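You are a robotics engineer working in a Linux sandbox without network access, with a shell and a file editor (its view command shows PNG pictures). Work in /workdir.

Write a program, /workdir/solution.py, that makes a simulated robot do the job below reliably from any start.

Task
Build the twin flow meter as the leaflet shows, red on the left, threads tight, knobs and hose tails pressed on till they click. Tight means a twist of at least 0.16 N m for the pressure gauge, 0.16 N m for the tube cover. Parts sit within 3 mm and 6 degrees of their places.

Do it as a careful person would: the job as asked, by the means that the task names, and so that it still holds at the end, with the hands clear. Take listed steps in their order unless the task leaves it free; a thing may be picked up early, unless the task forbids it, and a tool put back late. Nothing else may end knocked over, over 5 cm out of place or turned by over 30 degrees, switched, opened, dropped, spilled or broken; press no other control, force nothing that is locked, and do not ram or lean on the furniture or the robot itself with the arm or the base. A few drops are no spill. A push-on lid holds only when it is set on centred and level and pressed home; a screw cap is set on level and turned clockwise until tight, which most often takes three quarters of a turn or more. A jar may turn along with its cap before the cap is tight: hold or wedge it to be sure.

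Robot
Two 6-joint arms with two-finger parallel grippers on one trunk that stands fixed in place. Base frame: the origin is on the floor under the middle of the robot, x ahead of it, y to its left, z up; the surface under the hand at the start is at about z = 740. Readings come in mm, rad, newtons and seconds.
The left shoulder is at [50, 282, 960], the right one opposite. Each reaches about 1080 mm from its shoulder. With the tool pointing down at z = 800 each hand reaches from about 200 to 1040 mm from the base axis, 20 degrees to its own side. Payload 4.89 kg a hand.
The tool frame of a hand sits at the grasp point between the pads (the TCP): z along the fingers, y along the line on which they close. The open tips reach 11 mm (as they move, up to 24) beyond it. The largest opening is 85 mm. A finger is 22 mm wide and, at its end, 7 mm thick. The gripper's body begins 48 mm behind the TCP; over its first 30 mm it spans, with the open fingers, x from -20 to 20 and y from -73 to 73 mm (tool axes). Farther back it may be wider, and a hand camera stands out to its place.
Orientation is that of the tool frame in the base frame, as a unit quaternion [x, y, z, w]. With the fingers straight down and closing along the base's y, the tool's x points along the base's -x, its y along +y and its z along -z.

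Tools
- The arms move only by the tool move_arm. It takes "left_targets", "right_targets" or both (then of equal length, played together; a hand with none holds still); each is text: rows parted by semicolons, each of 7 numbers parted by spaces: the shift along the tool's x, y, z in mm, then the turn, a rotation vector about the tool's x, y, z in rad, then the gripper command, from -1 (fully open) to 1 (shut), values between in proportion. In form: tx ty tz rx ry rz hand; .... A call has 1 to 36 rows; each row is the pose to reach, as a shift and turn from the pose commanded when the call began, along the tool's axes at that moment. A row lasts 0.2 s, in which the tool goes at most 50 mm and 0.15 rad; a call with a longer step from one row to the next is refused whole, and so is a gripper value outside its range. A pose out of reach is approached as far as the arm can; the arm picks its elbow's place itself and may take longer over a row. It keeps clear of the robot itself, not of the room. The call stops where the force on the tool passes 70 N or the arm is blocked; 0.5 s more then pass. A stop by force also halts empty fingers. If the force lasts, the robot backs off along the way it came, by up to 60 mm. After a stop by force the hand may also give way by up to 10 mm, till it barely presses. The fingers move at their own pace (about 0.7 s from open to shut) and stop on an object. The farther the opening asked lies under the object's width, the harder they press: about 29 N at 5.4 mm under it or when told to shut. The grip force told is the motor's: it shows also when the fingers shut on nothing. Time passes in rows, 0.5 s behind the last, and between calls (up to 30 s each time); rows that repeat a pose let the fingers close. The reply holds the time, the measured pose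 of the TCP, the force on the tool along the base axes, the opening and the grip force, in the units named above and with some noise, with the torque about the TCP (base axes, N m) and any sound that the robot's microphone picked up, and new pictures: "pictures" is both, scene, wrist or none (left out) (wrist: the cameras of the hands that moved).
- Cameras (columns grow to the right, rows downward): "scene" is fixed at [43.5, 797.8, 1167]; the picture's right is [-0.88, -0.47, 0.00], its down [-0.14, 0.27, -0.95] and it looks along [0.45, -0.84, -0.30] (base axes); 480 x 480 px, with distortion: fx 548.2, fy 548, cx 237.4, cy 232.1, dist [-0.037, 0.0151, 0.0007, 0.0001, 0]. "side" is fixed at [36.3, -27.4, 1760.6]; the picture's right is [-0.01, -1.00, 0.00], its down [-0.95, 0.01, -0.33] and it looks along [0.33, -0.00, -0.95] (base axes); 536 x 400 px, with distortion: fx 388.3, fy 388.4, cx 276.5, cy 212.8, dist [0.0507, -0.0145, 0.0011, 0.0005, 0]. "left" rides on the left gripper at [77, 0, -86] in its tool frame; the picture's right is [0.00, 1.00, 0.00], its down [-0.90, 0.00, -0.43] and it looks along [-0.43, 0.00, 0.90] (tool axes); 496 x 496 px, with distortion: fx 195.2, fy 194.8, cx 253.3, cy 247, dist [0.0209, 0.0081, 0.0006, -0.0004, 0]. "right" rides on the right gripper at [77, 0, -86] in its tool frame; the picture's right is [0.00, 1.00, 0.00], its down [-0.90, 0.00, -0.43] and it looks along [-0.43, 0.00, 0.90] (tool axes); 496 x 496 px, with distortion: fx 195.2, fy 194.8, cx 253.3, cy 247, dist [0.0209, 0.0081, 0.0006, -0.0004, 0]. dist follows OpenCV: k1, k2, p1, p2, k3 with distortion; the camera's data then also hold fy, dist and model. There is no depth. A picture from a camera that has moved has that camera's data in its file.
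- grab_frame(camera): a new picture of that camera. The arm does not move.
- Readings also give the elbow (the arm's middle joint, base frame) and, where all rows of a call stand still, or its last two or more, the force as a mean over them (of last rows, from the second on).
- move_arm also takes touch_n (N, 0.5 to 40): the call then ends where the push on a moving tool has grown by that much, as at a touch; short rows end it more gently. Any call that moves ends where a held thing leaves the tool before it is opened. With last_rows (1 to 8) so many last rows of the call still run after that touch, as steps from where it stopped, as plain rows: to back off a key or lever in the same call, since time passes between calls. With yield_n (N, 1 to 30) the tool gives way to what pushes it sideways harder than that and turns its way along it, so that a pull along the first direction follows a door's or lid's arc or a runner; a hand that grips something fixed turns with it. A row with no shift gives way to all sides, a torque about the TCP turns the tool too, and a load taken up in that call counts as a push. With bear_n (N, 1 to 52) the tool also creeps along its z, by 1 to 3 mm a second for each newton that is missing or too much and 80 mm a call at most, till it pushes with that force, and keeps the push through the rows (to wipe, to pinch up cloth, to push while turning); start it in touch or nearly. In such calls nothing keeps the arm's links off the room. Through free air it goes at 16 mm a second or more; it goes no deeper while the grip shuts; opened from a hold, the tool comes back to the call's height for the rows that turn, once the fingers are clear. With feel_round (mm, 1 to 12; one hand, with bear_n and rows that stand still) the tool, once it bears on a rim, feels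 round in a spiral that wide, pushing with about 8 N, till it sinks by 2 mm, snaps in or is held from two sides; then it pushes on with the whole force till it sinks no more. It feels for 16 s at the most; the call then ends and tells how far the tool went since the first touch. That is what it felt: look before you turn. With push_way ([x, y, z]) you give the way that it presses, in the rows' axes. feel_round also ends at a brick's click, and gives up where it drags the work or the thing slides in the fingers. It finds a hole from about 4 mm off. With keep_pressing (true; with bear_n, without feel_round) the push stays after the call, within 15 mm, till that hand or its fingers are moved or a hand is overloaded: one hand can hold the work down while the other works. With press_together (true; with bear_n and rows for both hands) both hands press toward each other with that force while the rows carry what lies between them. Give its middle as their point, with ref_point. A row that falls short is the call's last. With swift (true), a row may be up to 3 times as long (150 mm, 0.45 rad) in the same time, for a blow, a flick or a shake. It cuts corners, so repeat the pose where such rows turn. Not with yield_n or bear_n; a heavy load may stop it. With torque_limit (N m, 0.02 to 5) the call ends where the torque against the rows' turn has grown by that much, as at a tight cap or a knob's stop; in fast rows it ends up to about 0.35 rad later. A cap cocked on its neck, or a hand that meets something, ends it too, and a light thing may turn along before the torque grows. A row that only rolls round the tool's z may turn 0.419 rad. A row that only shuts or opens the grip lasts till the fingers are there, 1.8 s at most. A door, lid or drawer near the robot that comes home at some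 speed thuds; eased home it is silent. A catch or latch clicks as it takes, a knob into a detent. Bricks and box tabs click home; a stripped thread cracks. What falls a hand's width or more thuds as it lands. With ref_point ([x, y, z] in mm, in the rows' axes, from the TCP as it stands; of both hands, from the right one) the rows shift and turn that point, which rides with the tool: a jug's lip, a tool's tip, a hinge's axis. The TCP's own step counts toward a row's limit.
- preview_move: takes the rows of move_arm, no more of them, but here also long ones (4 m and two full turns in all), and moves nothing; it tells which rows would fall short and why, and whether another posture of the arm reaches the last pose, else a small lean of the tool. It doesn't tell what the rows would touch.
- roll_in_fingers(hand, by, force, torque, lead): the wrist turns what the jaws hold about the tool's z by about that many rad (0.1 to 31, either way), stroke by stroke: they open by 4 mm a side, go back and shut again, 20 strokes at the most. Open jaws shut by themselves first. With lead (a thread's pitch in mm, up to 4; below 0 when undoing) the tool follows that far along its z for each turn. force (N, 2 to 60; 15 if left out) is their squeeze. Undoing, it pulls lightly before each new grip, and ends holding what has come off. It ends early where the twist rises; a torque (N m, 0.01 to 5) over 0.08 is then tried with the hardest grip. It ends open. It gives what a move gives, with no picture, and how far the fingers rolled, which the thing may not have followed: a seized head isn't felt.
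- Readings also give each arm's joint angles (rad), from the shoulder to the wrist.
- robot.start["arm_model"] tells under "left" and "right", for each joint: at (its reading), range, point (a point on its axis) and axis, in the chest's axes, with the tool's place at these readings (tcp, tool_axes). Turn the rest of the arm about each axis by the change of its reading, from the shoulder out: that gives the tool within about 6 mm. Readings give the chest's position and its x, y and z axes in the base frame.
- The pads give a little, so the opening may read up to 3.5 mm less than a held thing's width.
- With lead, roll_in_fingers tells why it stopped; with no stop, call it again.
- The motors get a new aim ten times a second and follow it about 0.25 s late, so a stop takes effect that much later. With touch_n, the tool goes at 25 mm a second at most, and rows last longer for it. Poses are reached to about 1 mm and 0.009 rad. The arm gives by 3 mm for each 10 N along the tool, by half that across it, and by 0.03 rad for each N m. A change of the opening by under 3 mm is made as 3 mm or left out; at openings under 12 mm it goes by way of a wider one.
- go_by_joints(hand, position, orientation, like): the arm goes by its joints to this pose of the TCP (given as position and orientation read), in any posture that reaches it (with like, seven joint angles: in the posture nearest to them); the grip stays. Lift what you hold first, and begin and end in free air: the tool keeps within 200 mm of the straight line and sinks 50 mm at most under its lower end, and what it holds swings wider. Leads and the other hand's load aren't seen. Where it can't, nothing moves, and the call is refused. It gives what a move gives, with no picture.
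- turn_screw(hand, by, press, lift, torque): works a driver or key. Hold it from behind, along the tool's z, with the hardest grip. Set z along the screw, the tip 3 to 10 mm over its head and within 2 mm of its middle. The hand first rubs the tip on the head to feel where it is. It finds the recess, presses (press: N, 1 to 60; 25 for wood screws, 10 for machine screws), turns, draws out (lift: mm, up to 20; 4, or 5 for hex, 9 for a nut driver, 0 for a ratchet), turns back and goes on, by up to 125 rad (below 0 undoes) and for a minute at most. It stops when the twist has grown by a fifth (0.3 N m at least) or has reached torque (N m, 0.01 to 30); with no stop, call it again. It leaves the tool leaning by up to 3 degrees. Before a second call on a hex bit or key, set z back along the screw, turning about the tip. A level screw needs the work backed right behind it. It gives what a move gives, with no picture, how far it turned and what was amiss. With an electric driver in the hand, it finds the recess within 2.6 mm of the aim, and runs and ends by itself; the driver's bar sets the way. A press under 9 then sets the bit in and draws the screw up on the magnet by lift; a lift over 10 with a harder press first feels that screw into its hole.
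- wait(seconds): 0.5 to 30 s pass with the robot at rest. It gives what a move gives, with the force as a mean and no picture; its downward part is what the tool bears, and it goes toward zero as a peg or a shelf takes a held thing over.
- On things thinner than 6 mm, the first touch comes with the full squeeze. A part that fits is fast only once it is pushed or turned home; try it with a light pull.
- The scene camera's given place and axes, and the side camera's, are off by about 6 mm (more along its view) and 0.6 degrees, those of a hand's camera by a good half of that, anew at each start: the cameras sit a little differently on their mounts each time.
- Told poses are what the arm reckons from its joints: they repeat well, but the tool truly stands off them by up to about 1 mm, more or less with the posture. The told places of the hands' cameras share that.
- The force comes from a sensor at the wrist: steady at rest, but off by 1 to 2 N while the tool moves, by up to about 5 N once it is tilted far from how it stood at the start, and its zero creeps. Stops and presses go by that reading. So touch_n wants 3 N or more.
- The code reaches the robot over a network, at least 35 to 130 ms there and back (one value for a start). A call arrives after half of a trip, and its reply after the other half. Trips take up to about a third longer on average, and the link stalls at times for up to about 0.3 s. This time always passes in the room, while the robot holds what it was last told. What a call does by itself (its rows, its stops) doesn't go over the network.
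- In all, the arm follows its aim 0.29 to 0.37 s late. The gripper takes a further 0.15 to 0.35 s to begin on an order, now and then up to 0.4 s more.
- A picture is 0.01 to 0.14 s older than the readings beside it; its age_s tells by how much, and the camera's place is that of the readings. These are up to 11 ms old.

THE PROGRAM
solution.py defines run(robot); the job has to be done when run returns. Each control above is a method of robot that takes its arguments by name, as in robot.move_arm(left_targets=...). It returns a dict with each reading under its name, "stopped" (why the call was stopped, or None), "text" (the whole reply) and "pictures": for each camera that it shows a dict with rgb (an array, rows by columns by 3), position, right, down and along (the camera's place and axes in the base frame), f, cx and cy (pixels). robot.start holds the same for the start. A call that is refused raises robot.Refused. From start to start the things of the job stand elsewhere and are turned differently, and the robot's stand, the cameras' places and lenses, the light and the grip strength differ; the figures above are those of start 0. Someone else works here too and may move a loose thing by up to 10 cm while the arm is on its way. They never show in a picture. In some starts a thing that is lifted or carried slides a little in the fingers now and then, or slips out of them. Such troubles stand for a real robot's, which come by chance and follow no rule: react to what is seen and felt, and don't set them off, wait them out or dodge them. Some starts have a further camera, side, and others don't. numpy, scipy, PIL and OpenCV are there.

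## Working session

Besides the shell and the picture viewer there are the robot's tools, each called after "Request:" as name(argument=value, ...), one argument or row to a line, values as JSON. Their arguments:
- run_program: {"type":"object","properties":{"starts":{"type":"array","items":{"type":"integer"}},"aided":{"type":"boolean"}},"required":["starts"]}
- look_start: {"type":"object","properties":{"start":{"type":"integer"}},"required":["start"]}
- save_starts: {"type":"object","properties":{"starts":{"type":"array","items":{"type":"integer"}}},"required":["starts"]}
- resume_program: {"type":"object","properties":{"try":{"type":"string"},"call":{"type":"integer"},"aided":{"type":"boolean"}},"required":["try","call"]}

Start 0 reads:
time_s: 0.0
left_position: [620.7, 246.0, 1074.6]
left_orientation: [0.0, 1.0, 0.0, 0.0]
left_contact_force: [0.0, 0.0, 0.0]
left_wrist_torque: [0.0, 0.0, 0.0]
left_width: 85.3
left_grip_force: 0.1
left_joint angles: [0.07, 0.199, 0.0, 1.525, 1.724, 1.571, 0.07]
left_elbow: [143.1, 407.0, 1377.0]
right_position: [505.7, -241.8, 1082.5]
right_orientation: [0.0, 1.0, 0.0, 0.0]
right_contact_force: [0.0, 0.0, 0.0]
right_wrist_torque: [0.0, 0.0, 0.0]
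right_width: 85.3
right_grip_force: 0.0
right_joint angles: [0.098, -0.063, 0.0, 1.785, 1.724, 1.571, 0.098]
right_elbow: [32.9, -416.0, 1384.0]
chest position: [0.1, -0.0, 960.0]
chest axes: [[1.0, 0.0, 0.0], [0.0, 1.0, 0.0], [0.0, 0.0, 1.0]]
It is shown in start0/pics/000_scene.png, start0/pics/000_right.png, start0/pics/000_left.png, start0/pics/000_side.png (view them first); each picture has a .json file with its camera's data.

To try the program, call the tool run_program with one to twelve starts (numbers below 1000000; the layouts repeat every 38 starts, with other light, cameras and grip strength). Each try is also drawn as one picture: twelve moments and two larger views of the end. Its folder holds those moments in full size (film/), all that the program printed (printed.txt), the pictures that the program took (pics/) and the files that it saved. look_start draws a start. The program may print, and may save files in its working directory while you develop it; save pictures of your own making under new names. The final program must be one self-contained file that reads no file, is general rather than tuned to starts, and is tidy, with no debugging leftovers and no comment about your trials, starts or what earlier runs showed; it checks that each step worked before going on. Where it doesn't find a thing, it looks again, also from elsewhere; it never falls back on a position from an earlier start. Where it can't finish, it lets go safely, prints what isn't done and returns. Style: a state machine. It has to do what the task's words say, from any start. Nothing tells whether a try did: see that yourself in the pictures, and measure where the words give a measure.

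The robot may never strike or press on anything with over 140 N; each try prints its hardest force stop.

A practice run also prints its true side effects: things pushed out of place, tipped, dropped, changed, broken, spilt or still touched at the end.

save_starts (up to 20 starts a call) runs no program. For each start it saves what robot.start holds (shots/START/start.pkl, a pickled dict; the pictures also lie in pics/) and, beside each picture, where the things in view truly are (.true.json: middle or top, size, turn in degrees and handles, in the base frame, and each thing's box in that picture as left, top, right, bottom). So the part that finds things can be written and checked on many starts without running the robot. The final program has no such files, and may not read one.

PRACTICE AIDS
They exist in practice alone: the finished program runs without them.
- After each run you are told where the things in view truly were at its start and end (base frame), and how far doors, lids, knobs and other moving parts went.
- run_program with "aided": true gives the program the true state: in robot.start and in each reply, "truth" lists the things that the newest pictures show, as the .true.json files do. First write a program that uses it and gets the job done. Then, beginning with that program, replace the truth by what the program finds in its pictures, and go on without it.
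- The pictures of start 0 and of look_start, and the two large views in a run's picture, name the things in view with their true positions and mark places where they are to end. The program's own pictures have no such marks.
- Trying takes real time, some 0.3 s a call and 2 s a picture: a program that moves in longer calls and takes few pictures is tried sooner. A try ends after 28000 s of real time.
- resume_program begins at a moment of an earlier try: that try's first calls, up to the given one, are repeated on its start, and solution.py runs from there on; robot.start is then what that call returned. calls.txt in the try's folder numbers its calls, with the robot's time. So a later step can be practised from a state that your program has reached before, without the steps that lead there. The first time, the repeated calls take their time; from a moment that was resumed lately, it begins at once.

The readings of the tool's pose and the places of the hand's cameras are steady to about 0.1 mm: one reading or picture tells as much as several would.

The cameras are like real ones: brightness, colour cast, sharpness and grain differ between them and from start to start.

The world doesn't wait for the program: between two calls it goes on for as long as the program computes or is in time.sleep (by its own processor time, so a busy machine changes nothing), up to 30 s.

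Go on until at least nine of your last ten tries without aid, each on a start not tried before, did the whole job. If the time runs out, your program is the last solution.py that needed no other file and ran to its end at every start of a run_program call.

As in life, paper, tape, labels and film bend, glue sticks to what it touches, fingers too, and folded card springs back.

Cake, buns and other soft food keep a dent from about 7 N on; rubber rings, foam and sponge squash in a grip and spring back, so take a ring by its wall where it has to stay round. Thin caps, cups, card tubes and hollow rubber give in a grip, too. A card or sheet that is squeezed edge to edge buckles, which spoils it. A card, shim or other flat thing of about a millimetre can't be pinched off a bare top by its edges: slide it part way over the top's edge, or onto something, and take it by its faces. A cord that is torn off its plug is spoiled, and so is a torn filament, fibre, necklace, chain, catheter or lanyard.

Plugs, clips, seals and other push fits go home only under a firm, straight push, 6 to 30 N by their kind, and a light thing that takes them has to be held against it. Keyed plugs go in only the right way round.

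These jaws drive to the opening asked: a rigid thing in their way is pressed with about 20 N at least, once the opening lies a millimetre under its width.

```bash
cd /workdir; ls -laR . | head -50; cat start0/pics/*.json
```

```text
.:
total 16
drwxr-xr-x  4 agent agent 4096 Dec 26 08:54 .
drwxr-xr-x 22 root  root  4096 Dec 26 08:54 ..
drwxr-xr-x  2 agent agent 4096 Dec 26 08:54 pics
drwxr-xr-x  3 agent agent 4096 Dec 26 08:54 start0

./pics:
total 8
drwxr-xr-x 2 agent agent 4096 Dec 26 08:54 .
drwxr-xr-x 4 agent agent 4096 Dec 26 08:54 ..

./start0:
total 12
drwxr-xr-x 3 agent agent 4096 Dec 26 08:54 .
drwxr-xr-x 4 agent agent 4096 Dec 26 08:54 ..
drwxr-xr-x 2 agent agent 4096 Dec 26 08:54 pics

./start0/pics:
total 1412
drwxr-xr-x 2 agent agent   4096 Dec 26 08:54 .
drwxr-xr-x 3 agent agent   4096 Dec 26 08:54 ..
-rw-r--r-- 1 agent agent    273 Jan  1  1970 000_left.json
-rw-r--r-- 1 agent agent 305274 Jan  1  1970 000_left.png
-rw-r--r-- 1 agent agent    269 Jan  1  1970 000_right.json
-rw-r--r-- 1 agent agent 376427 Jan  1  1970 000_right.png
-rw-r--r-- 1 agent agent    272 Jan  1  1970 000_scene.json
-rw-r--r-- 1 agent agent 383175 Jan  1  1970 000_scene.png
-rw-r--r-- 1 agent agent    274 Jan  1  1970 000_side.json
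-rw-r--r-- 1 agent agent 349004 Jan  1  1970 000_side.png
{"position": [543.3, 245.7, 1159.8], "right": [-0.0001, 1.0, -0.0015], "down": [0.9031, 0.0007, 0.4295], "along": [0.4295, -0.0013, -0.9031], "f": 195.2, "cx": 253.3, "cy": 247.0, "fy": 194.8, "dist": [0.0209, 0.0081, 0.0006, -0.0004, 0], "model": "radial", "age_s": 0.041}{"position": [429.0, -242.7, 1169.0], "right": [0.0001, 1.0, -0.0015], "down": [0.9028, 0.0006, 0.43], "along": [0.43, -0.0014, -0.9028], "f": 195.2, "cx": 253.3, "cy": 247.0, "fy": 194.8, "dist": [0.0209, 0.0081, 0.0006, -0.0004, 0], "model": "radial", "age_s": 0.015}{"position": [43.5, 797.8, 1167.0], "right": [-0.8841, -0.4673, 0.0], "down": [-0.1401, 0.2651, -0.954], "along": [0.4459, -0.8434, -0.2998], "f": 548.2, "cx": 237.4, "cy": 232.1, "fy": 548.0, "dist": [-0.037, 0.0151, 0.0007, 0.0001, 0], "model": "radial", "age_s": 0.021}{"position": [36.3, -27.4, 1760.6], "right": [-0.0143, -0.9999, 0.0], "down": [-0.9455, 0.0135, -0.3252], "along": [0.3252, -0.0047, -0.9456], "f": 388.3, "cx": 276.5, "cy": 212.8, "fy": 388.4, "dist": [0.0507, -0.0145, 0.0011, 0.0005, 0], "model": "radial", "age_s": 0.021}
```

View /workdir/start0/pics/000_scene.png

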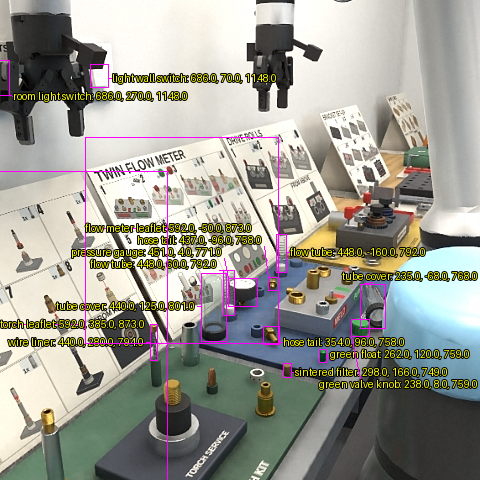

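View /workdir/start0/pics/000_right.png

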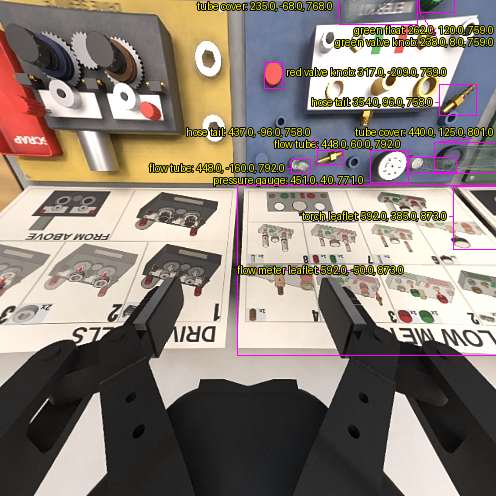

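View /workdir/start0/pics/000_left.png

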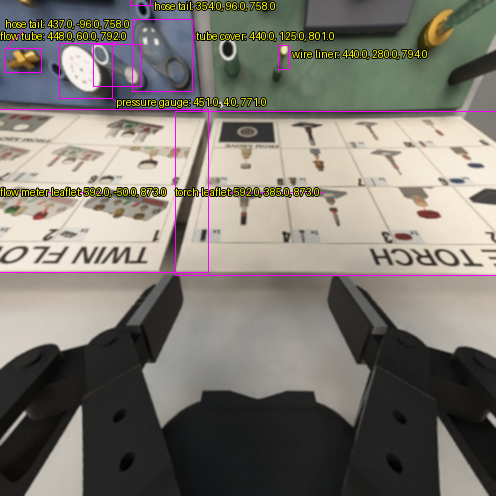

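View /workdir/start0/pics/000_side.png

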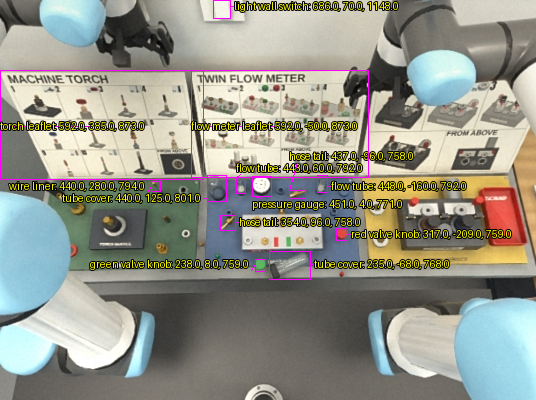

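Request:
save_starts(
  starts=[0,1,2,3,4,5,6,7,8,9,10,11,12,13,14,15,16,17,18,19],
)

```text
shots/0: start.pkl, pics/000_scene.true.json, pics/000_right.true.json, pics/000_left.true.json, pics/000_side.true.json
shots/1: start.pkl, pics/000_scene.true.json, pics/000_right.true.json, pics/000_left.true.json, pics/000_side.true.json
shots/2: start.pkl, pics/000_scene.true.json, pics/000_right.true.json, pics/000_left.true.json, pics/000_side.true.json
shots/3: start.pkl, pics/000_scene.true.json, pics/000_right.true.json, pics/000_left.true.json, pics/000_side.true.json
shots/4: start.pkl, pics/000_scene.true.json, pics/000_right.true.json, pics/000_left.true.json, pics/000_side.true.json
shots/5: start.pkl, pics/000_scene.true.json, pics/000_right.true.json, pics/000_left.true.json, pics/000_side.true.json
shots/6: start.pkl, pics/000_scene.true.json, pics/000_right.true.json, pics/000_left.true.json, pics/000_side.true.json
shots/7: start.pkl, pics/000_scene.true.json, pics/000_right.true.json, pics/000_left.true.json, pics/000_side.true.json
shots/8: start.pkl, pics/000_scene.true.json, pics/000_right.true.json, pics/000_left.true.json, pics/000_side.true.json
shots/9: start.pkl, pics/000_scene.true.json, pics/000_right.true.json, pics/000_left.true.json, pics/000_side.true.json
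shots/10: start.pkl, pics/000_scene.true.json, pics/000_right.true.json, pics/000_left.true.json, pics/000_side.true.json
shots/11: start.pkl, pics/000_scene.true.json, pics/000_right.true.json, pics/000_left.true.json, pics/000_side.true.json
shots/12: start.pkl, pics/000_scene.true.json, pics/000_right.true.json, pics/000_left.true.json, pics/000_side.true.json
shots/13: start.pkl, pics/000_scene.true.json, pics/000_right.true.json, pics/000_left.true.json, pics/000_side.true.json
shots/14: start.pkl, pics/000_scene.true.json, pics/000_right.true.json, pics/000_left.true.json, pics/000_side.true.json
shots/15: start.pkl, pics/000_scene.true.json, pics/000_right.true.json, pics/000_left.true.json, pics/000_side.true.json
shots/16: start.pkl, pics/000_scene.true.json, pics/000_right.true.json, pics/000_left.true.json, pics/000_side.true.json
shots/17: start.pkl, pics/000_scene.true.json, pics/000_right.true.json, pics/000_left.true.json, pics/000_side.true.json
shots/18: start.pkl, pics/000_scene.true.json, pics/000_right.true.json, pics/000_left.true.json, pics/000_side.true.json
shots/19: start.pkl, pics/000_scene.true.json, pics/000_right.true.json, pics/000_left.true.json, pics/000_side.true.json
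```

```bash
cd /workdir; ls -R shots | head -40; python3 -V; nproc; free -g; python3 -c "import cv2,scipy,numpy;print(cv2.__version__,scipy.__version__,numpy.__version__)"; pip list 2>/dev/null
```

```text
shots:
0
1
10
11
12
13
14
15
16
17
18
19
2
3
4
5
6
7
8
9

shots/0:
pics
start.pkl

shots/0/pics:
000_left.json
000_left.png
000_left.true.json
000_right.json
000_right.png
000_right.true.json
000_scene.json
000_scene.png
000_scene.true.json
000_side.json
000_side.png
000_side.true.json

Python 3.13.15
2
               total        used        free      shared  buff/cache   available
Mem:               3           0           3           0           0           3
Swap:              0           0           0
4.12.0 1.16.1 2.3.5
```

```bash
cd /workdir; cat shots/0/pics/000_side.true.json; echo; cat shots/0/pics/000_scene.true.json; python3 -c "
import pickle
d=pickle.load(open('shots/0/start.pkl','rb'))
for k,v in d.items():
    if k!='pictures': print(k,v)
print({k:list(v.keys()) for k,v in d['pictures'].items()})
"; python3 -m pip list 2>/dev/null; python3 -c "help('modules')" 2>/dev/null | head -100
```

```text
{"time_s": 0.0, "things": [{"name": "sintered filter", "centre": [298.0, 166.0, 749.0], "size": [11.0, 11.0, 18.0], "yaw": -59.0, "tilt": 0, "foot_top_z": [740.0, 758.0]}, {"name": "flow tube", "centre": [448.0, 60.0, 792.0], "size": [18.0, 18.0, 85.0], "yaw": -90.0, "tilt": 0, "foot_top_z": [750.0, 835.0], "box": [236, 177, 245, 193]}, {"name": "flow tube", "centre": [448.0, -160.0, 792.0], "size": [18.0, 18.0, 85.0], "yaw": -90.0, "tilt": 0, "foot_top_z": [750.0, 835.0], "box": [317, 175, 327, 192]}, {"name": "green float", "centre": [262.0, 120.0, 759.0], "size": [10.0, 10.0, 18.0], "yaw": -111.0, "tilt": 0, "foot_top_z": [750.0, 768.0]}, {"name": "pressure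 gauge", "centre": [451.0, 4.0, 771.0], "size": [50.0, 50.0, 42.0], "yaw": -7.0, "tilt": 0, "foot_top_z": [750.0, 792.0], "box": [252, 176, 271, 196]}, {"name": "tube cover", "centre": [440.0, 125.0, 801.0], "size": [39.0, 39.0, 103.0], "yaw": -90.0, "tilt": 0, "foot_top_z": [750.0, 853.0], "box": [207, 175, 226, 201]}, {"name": "red valve knob", "centre": [317.0, -209.0, 759.0], "size": [27.0, 27.0, 18.0], "yaw": -118.0, "tilt": 0, "foot_top_z": [750.0, 768.0], "box": [336, 228, 347, 240]}, {"name": "hose tail", "centre": [354.0, 96.0, 758.0], "size": [16.0, 19.0, 46.0], "yaw": 136.0, "tilt": 90, "foot_top_z": [750.0, 766.0], "box": [220, 215, 235, 230]}, {"name": "tube cover", "centre": [235.0, -68.0, 768.0], "size": [39.0, 39.0, 103.0], "yaw": 26.0, "tilt": 90, "foot_top_z": [749.0, 788.0], "box": [269, 251, 310, 279]}, {"name": "green valve knob", "centre": [238.0, 8.0, 759.0], "size": [27.0, 27.0, 18.0], "yaw": 107.0, "tilt": 0, "foot_top_z": [750.0, 768.0], "box": [255, 259, 265, 271]}, {"name": "hose tail", "centre": [437.0, -96.0, 758.0], "size": [16.0, 19.0, 46.0], "yaw": -70.0, "tilt": 90, "foot_top_z": [750.0, 766.0], "box": [289, 190, 305, 198]}, {"name": "room light switch", "centre": [686.0, 270.0, 1148.0], "moves": "turns", "axis": [0.0, 1.0, 0.0], "pivot": [688.0, 270.0, 1148.0], "now": 8.0, "shut_open": [-8.0, 8.0]}, {"name": "light wall switch", "centre": [686.0, 70.0, 1148.0], "moves": "turns", "axis": [0.0, 1.0, 0.0], "pivot": [688.0, 70.0, 1148.0], "now": 8.0, "shut_open": [-8.0, 8.0], "box": [213, 0, 230, 18]}, {"name": "torch leaflet", "centre": [592.0, 385.0, 873.0], "size": [420.0, 193.0, 265.0], "yaw": -90.0, "tilt": 0, "foot_top_z": [740.0, 1005.0], "box": [0, 70, 203, 179]}, {"name": "wire liner", "centre": [440.0, 280.0, 794.0], "size": [8.0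, 8.0, 89.0], "yaw": -90.0, "tilt": 0, "foot_top_z": [750.0, 839.0], "box": [151, 181, 160, 191]}, {"name": "flow meter leaflet", "centre": [592.0, -50.0, 873.0], "size": [420.0, 193.0, 265.0], "yaw": -90.0, "tilt": 0, "foot_top_z": [740.0, 1005.0], "box": [191, 70, 368, 177]}]}
{"time_s": 0.0, "things": [{"name": "sintered filter", "centre": [298.0, 166.0, 749.0], "size": [11.0, 11.0, 18.0], "yaw": -59.0, "tilt": 0, "foot_top_z": [740.0, 758.0], "box": [283, 363, 291, 377]}, {"name": "flow tube", "centre": [448.0, 60.0, 792.0], "size": [18.0, 18.0, 85.0], "yaw": -90.0, "tilt": 0, "foot_top_z": [750.0, 835.0], "box": [223, 270, 234, 315]}, {"name": "flow tube", "centre": [448.0, -160.0, 792.0], "size": [18.0, 18.0, 85.0], "yaw": -90.0, "tilt": 0, "foot_top_z": [750.0, 835.0], "box": [276, 234, 286, 272]}, {"name": "green float", "centre": [262.0, 120.0, 759.0], "size": [10.0, 10.0, 18.0], "yaw": -111.0, "tilt": 0, "foot_top_z": [750.0, 768.0], "box": [319, 349, 326, 362]}, {"name": "pressure gauge", "centre": [451.0, 4.0, 771.0], "size": [50.0, 50.0, 42.0], "yaw": -7.0, "tilt": 0, "foot_top_z": [750.0, 792.0], "box": [228, 278, 257, 306]}, {"name": "tube cover", "centre": [440.0, 125.0, 801.0], "size": [39.0, 39.0, 103.0], "yaw": -90.0, "tilt": 0, "foot_top_z": [750.0, 853.0], "box": [201, 273, 226, 341]}, {"name": "red valve knob", "centre": [317.0, -209.0, 759.0], "size": [27.0, 27.0, 18.0], "yaw": -118.0, "tilt": 0, "foot_top_z": [750.0, 768.0]}, {"name": "hose tail", "centre": [354.0, 96.0, 758.0], "size": [16.0, 19.0, 46.0], "yaw": 136.0, "tilt": 90, "foot_top_z": [750.0, 766.0], "box": [263, 326, 279, 344]}, {"name": "tube cover", "centre": [235.0, -68.0, 768.0], "size": [39.0, 39.0, 103.0], "yaw": 26.0, "tilt": 90, "foot_top_z": [749.0, 788.0], "box": [360, 284, 385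, 328]}, {"name": "green valve knob", "centre": [238.0, 8.0, 759.0], "size": [27.0, 27.0, 18.0], "yaw": 107.0, "tilt": 0, "foot_top_z": [750.0, 768.0], "box": [351, 319, 369, 336]}, {"name": "hose tail", "centre": [437.0, -96.0, 758.0], "size": [16.0, 19.0, 46.0], "yaw": -70.0, "tilt": 90, "foot_top_z": [750.0, 766.0], "box": [268, 277, 278, 290]}, {"name": "room light switch", "centre": [686.0, 270.0, 1148.0], "moves": "turns", "axis": [0.0, 1.0, 0.0], "pivot": [688.0, 270.0, 1148.0], "now": 8.0, "shut_open": [-8.0, 8.0], "box": [-13, 60, 9, 95]}, {"name": "light wall switch", "centre": [686.0, 70.0, 1148.0], "moves": "turns", "axis": [0.0, 1.0, 0.0], "pivot": [688.0, 70.0, 1148.0], "now": 8.0, "shut_open": [-8.0, 8.0], "box": [90, 64, 108, 87]}, {"name": "torch leaflet", "centre": [592.0, 385.0, 873.0], "size": [420.0, 193.0, 265.0], "yaw": -90.0, "tilt": 0, "foot_top_z": [740.0, 1005.0], "box": [-13, 171, 167, 483]}, {"name": "wire liner", "centre": [440.0, 280.0, 794.0], "size": [8.0, 8.0, 89.0], "yaw": -90.0, "tilt": 0, "foot_top_z": [750.0, 839.0], "box": [150, 324, 157, 360]}, {"name": "flow meter leaflet", "centre": [592.0, -50.0, 873.0], "size": [420.0, 193.0, 265.0], "yaw": -90.0, "tilt": 0, "foot_top_z": [740.0, 1005.0], "box": [85, 137, 278, 343]}]}stopped None
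text time_s: 0.0
left_position: [620.7, 246.0, 1074.6]
left_orientation: [0.0, 1.0, 0.0, 0.0]
left_contact_force: [0.0, 0.0, 0.0]
left_wrist_torque: [0.0, 0.0, 0.0]
left_width: 85.3
left_grip_force: 0.1
left_joint angles: [0.07, 0.199, 0.0, 1.525, 1.724, 1.571, 0.07]
left_elbow: [143.1, 407.0, 1377.0]
right_position: [505.7, -241.8, 1082.5]
right_orientation: [0.0, 1.0, 0.0, 0.0]
right_contact_force: [0.0, 0.0, 0.0]
right_wrist_torque: [0.0, 0.0, 0.0]
right_width: 85.3
right_grip_force: 0.0
right_joint angles: [0.098, -0.063, 0.0, 1.785, 1.724, 1.571, 0.098]
right_elbow: [32.9, -416.0, 1384.0]
chest position: [0.1, -0.0, 960.0]
chest axes: [[1.0, 0.0, 0.0], [0.0, 1.0, 0.0], [0.0, 0.0, 1.0]]
time_s 0.0
left_position [620.7, 246.0, 1074.6]
left_orientation [0.0, 1.0, 0.0, 0.0]
left_contact_force [0.0, 0.0, 0.0]
left_wrist_torque [0.0, 0.0, 0.0]
left_width 85.3
left_grip_force 0.1
left_joint angles [0.07, 0.199, 0.0, 1.525, 1.724, 1.571, 0.07]
left_elbow [143.1, 407.0, 1377.0]
right_position [505.7, -241.8, 1082.5]
right_orientation [0.0, 1.0, 0.0, 0.0]
right_contact_force [0.0, 0.0, 0.0]
right_wrist_torque [0.0, 0.0, 0.0]
right_width 85.3
right_grip_force 0.0
right_joint angles [0.098, -0.063, 0.0, 1.785, 1.724, 1.571, 0.098]
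right_elbow [32.9, -416.0, 1384.0]
chest position [0.1, -0.0, 960.0]
chest axes [[1.0, 0.0, 0.0], [0.0, 1.0, 0.0], [0.0, 0.0, 1.0]]
arm_model {'left': {'at': [0.07069, 0.19932, 0.0, 1.52542, 1.72456, 1.5708, 0.07069], 'range': [[-2.96706, 2.96706], [-1.65806, 1.95477], [0.0, 0.0], [0.03491, 2.86234], [-1.15192, 4.76475], [-2.96706, 2.96706], [-3.05433, 3.05433]], 'point': [[60.0, 420.0, 0.0], [50.3, 282.3, 0.0], [50.3, 282.3, 0.0], [143.5, 407.1, 416.6], [529.9, 379.7, 356.4], [520.9, 253.1, 356.4], [620.6, 246.0, 256.4]], 'axis': [[0.0, 0.0, -1.0], [0.0706, 0.9975, 0.0], [0.0, 0.0, 0.0], [0.0706, 0.9975, 0.0], [-0.0706, -0.9975, 0.0], [0.9975, -0.0706, -0.0003], [0.0003, -0.0001, 1.0]], 'slides': [False, False, False, False, False, False, False], 'tcp': [620.6, 246.0, 114.4], 'tool_axes': [[-1.0, 0.0, 0.0003], [0.0, 1.0, 0.0001], [-0.0003, 0.0001, -1.0]]}, 'right': {'at': [0.09774, -0.06231, 0.0, 1.78617, 1.72404, 1.5708, 0.09774], 'range': [[-2.96706, 2.96706], [-1.65806, 1.95477], [0.0, 0.0], [0.03491, 2.86234], [-1.15192, 4.76475], [-2.96706, 2.96706], [-3.05433, 3.05433]], 'point': [[60.0, -420.0, 0.0], [46.5, -282.7, 0.0], [46.5, -282.7, 0.0], [33.0, -415.6, 424.2], [418.5, -377.8, 364.4], [406.2, -251.4, 364.4], [505.7, -241.7, 264.4]], 'axis': [[0.0, 0.0, 1.0], [-0.0975, 0.9952, 0.0], [0.0, 0.0, 0.0], [-0.0975, 0.9952, 0.0], [0.0975, -0.9952, 0.0], [-0.9952, -0.0975, -0.0002], [0.0002, 0.0, -1.0]], 'slides': [False, False, False, False, False, False, False], 'tcp': [505.7, -241.7, 122.4], 'tool_axes': [[-1.0, 0.0, -0.0002], [0.0, 1.0, 0.0], [0.0002, 0.0, -1.0]]}}
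{'scene': ['position', 'right', 'down', 'along', 'f', 'cx', 'cy', 'fy', 'dist', 'model', 'age_s', 'rgb'], 'right': ['position', 'right', 'down', 'along', 'f', 'cx', 'cy', 'fy', 'dist', 'model', 'age_s', 'rgb'], 'left': ['position', 'right', 'down', 'along', 'f', 'cx', 'cy', 'fy', 'dist', 'model', 'age_s', 'rgb'], 'side': ['position', 'right', 'down', 'along', 'f', 'cx', 'cy', 'fy', 'dist', 'model', 'age_s', 'rgb']}

Please wait a moment while I gather a list of all available modules...

OpenGL              _stat               fcntl               readline
PIL                 _statistics         filecmp             reprlib
__future__          _string             fileinput           resource
__hello__           _strptime           fnmatch             rlcompleter
__phello__          _struct             fractions           robot_link
_abc                _suggestions        fsspec              runpy
_aix_support        _symtable           ftplib              sched
_android_support    _sysconfig          functools           scipy
_apple_support      _sysconfigdata__linux_x86_64-linux-gnu gc                  secrets
_ast                _testbuffer         genericpath         select
_asyncio            _testcapi           getopt              selectors
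_bisect             _testclinic         getpass             shelve
_blake2             _testclinic_limited gettext             shlex
_bz2                _testexternalinspection glfw                shutil
_codecs             _testimportmultiple glob                signal
_codecs_cn          _testinternalcapi   graphlib            site
_codecs_hk          _testlimitedcapi    grp                 smtplib
_codecs_iso2022     _testmultiphase     gzip                socket
_codecs_jp          _testsinglephase    hashlib             socketserver
_codecs_kr          _thread             heapq               sqlite3
_codecs_tw          _threading_local    hmac                sre_compile
_collections        _tokenize           html                sre_constants
_collections_abc    _tracemalloc        http                sre_parse
_colorize           _typing             idlelib             ssl
_compat_pickle      _uuid               imaplib             stat
_compression        _warnings           importlib           statistics
_contextvars        _weakref            importlib_resources string
_csv                _weakrefset         inspect             stringprep
_ctypes             _xxtestfuzz         io                  struct
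_ctypes_test        _zoneinfo           ipaddress           subprocess
_curses             abc                 itertools           symtable
_curses_panel       absl                json                sys
_datetime           antigravity         keyword             sysconfig
_dbm                argparse            linecache           syslog
_decimal            array               locale              tabnanny
_elementtree        ast                 logging             tarfile
_functools          asyncio             lzma                tempfile
_gdbm               atexit              mailbox             termios
_hashlib            base64              marshal             test
_heapq              bdb                 math                textwrap
_imp                binascii            mimetypes           this
_interpchannels     bisect              mmap                threading
_interpqueues       builtins            modulefinder        time
_interpreters       bz2                 mujoco              timeit
_io                 cProfile            multiprocessing     tkinter
_ios_support        calendar            netrc               token
_json               cmath               ntpath              tokenize
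_locale             cmd                 nturl2path          tomllib
_lsprof             code                numbers             trace
_lzma               codecs              numpy               traceback
_markupbase         codeop              opcode              tracemalloc
_md5                collections         operator            tty
_multibytecodec     colorsys            optparse            turtle
_multiprocessing    compileall          os                  turtledemo
_opcode             concurrent          pathlib             types
_opcode_metadata    configparser        pdb                 typing
_operator           contextlib          pickle              typing_extensions
_osx_support        contextvars         pickletools         unicodedata
_pickle             copy                pkgutil             unittest
_posixshmem         copyreg             platform            urllib
_posixsubprocess    csv                 plistlib            uuid
_py_abc             ctypes              poplib              venv
_pydatetime         curses              posix               warnings
_pydecimal          cv2                 posixpath           wave
_pyio               dataclasses         pprint              weakref
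_pylong             datetime            profile             webbrowser
_pyrepl             dbm                 pstats              wsgiref
_queue              decimal             pty                 xml
_random             difflib             pwd                 xmlrpc
_sha1               dis                 py_compile          xxlimited
_sha2               doctest             pyclbr              xxlimited_35
_sha3               email               pydoc               xxsubtype
_signal             encodings           pydoc_data          zipapp
_sitebuiltins       ensurepip           pyexpat             zipfile
_socket             enum                queue               zipimport
_sqlite3            errno               quopri              zipp
_sre                etils               random              zlib
_ssl                faulthandler        re                  zoneinfo

Enter any module name to get more help.  Or, type "modules spam" to search
for modules whose name or summary contain the string "spam".
```

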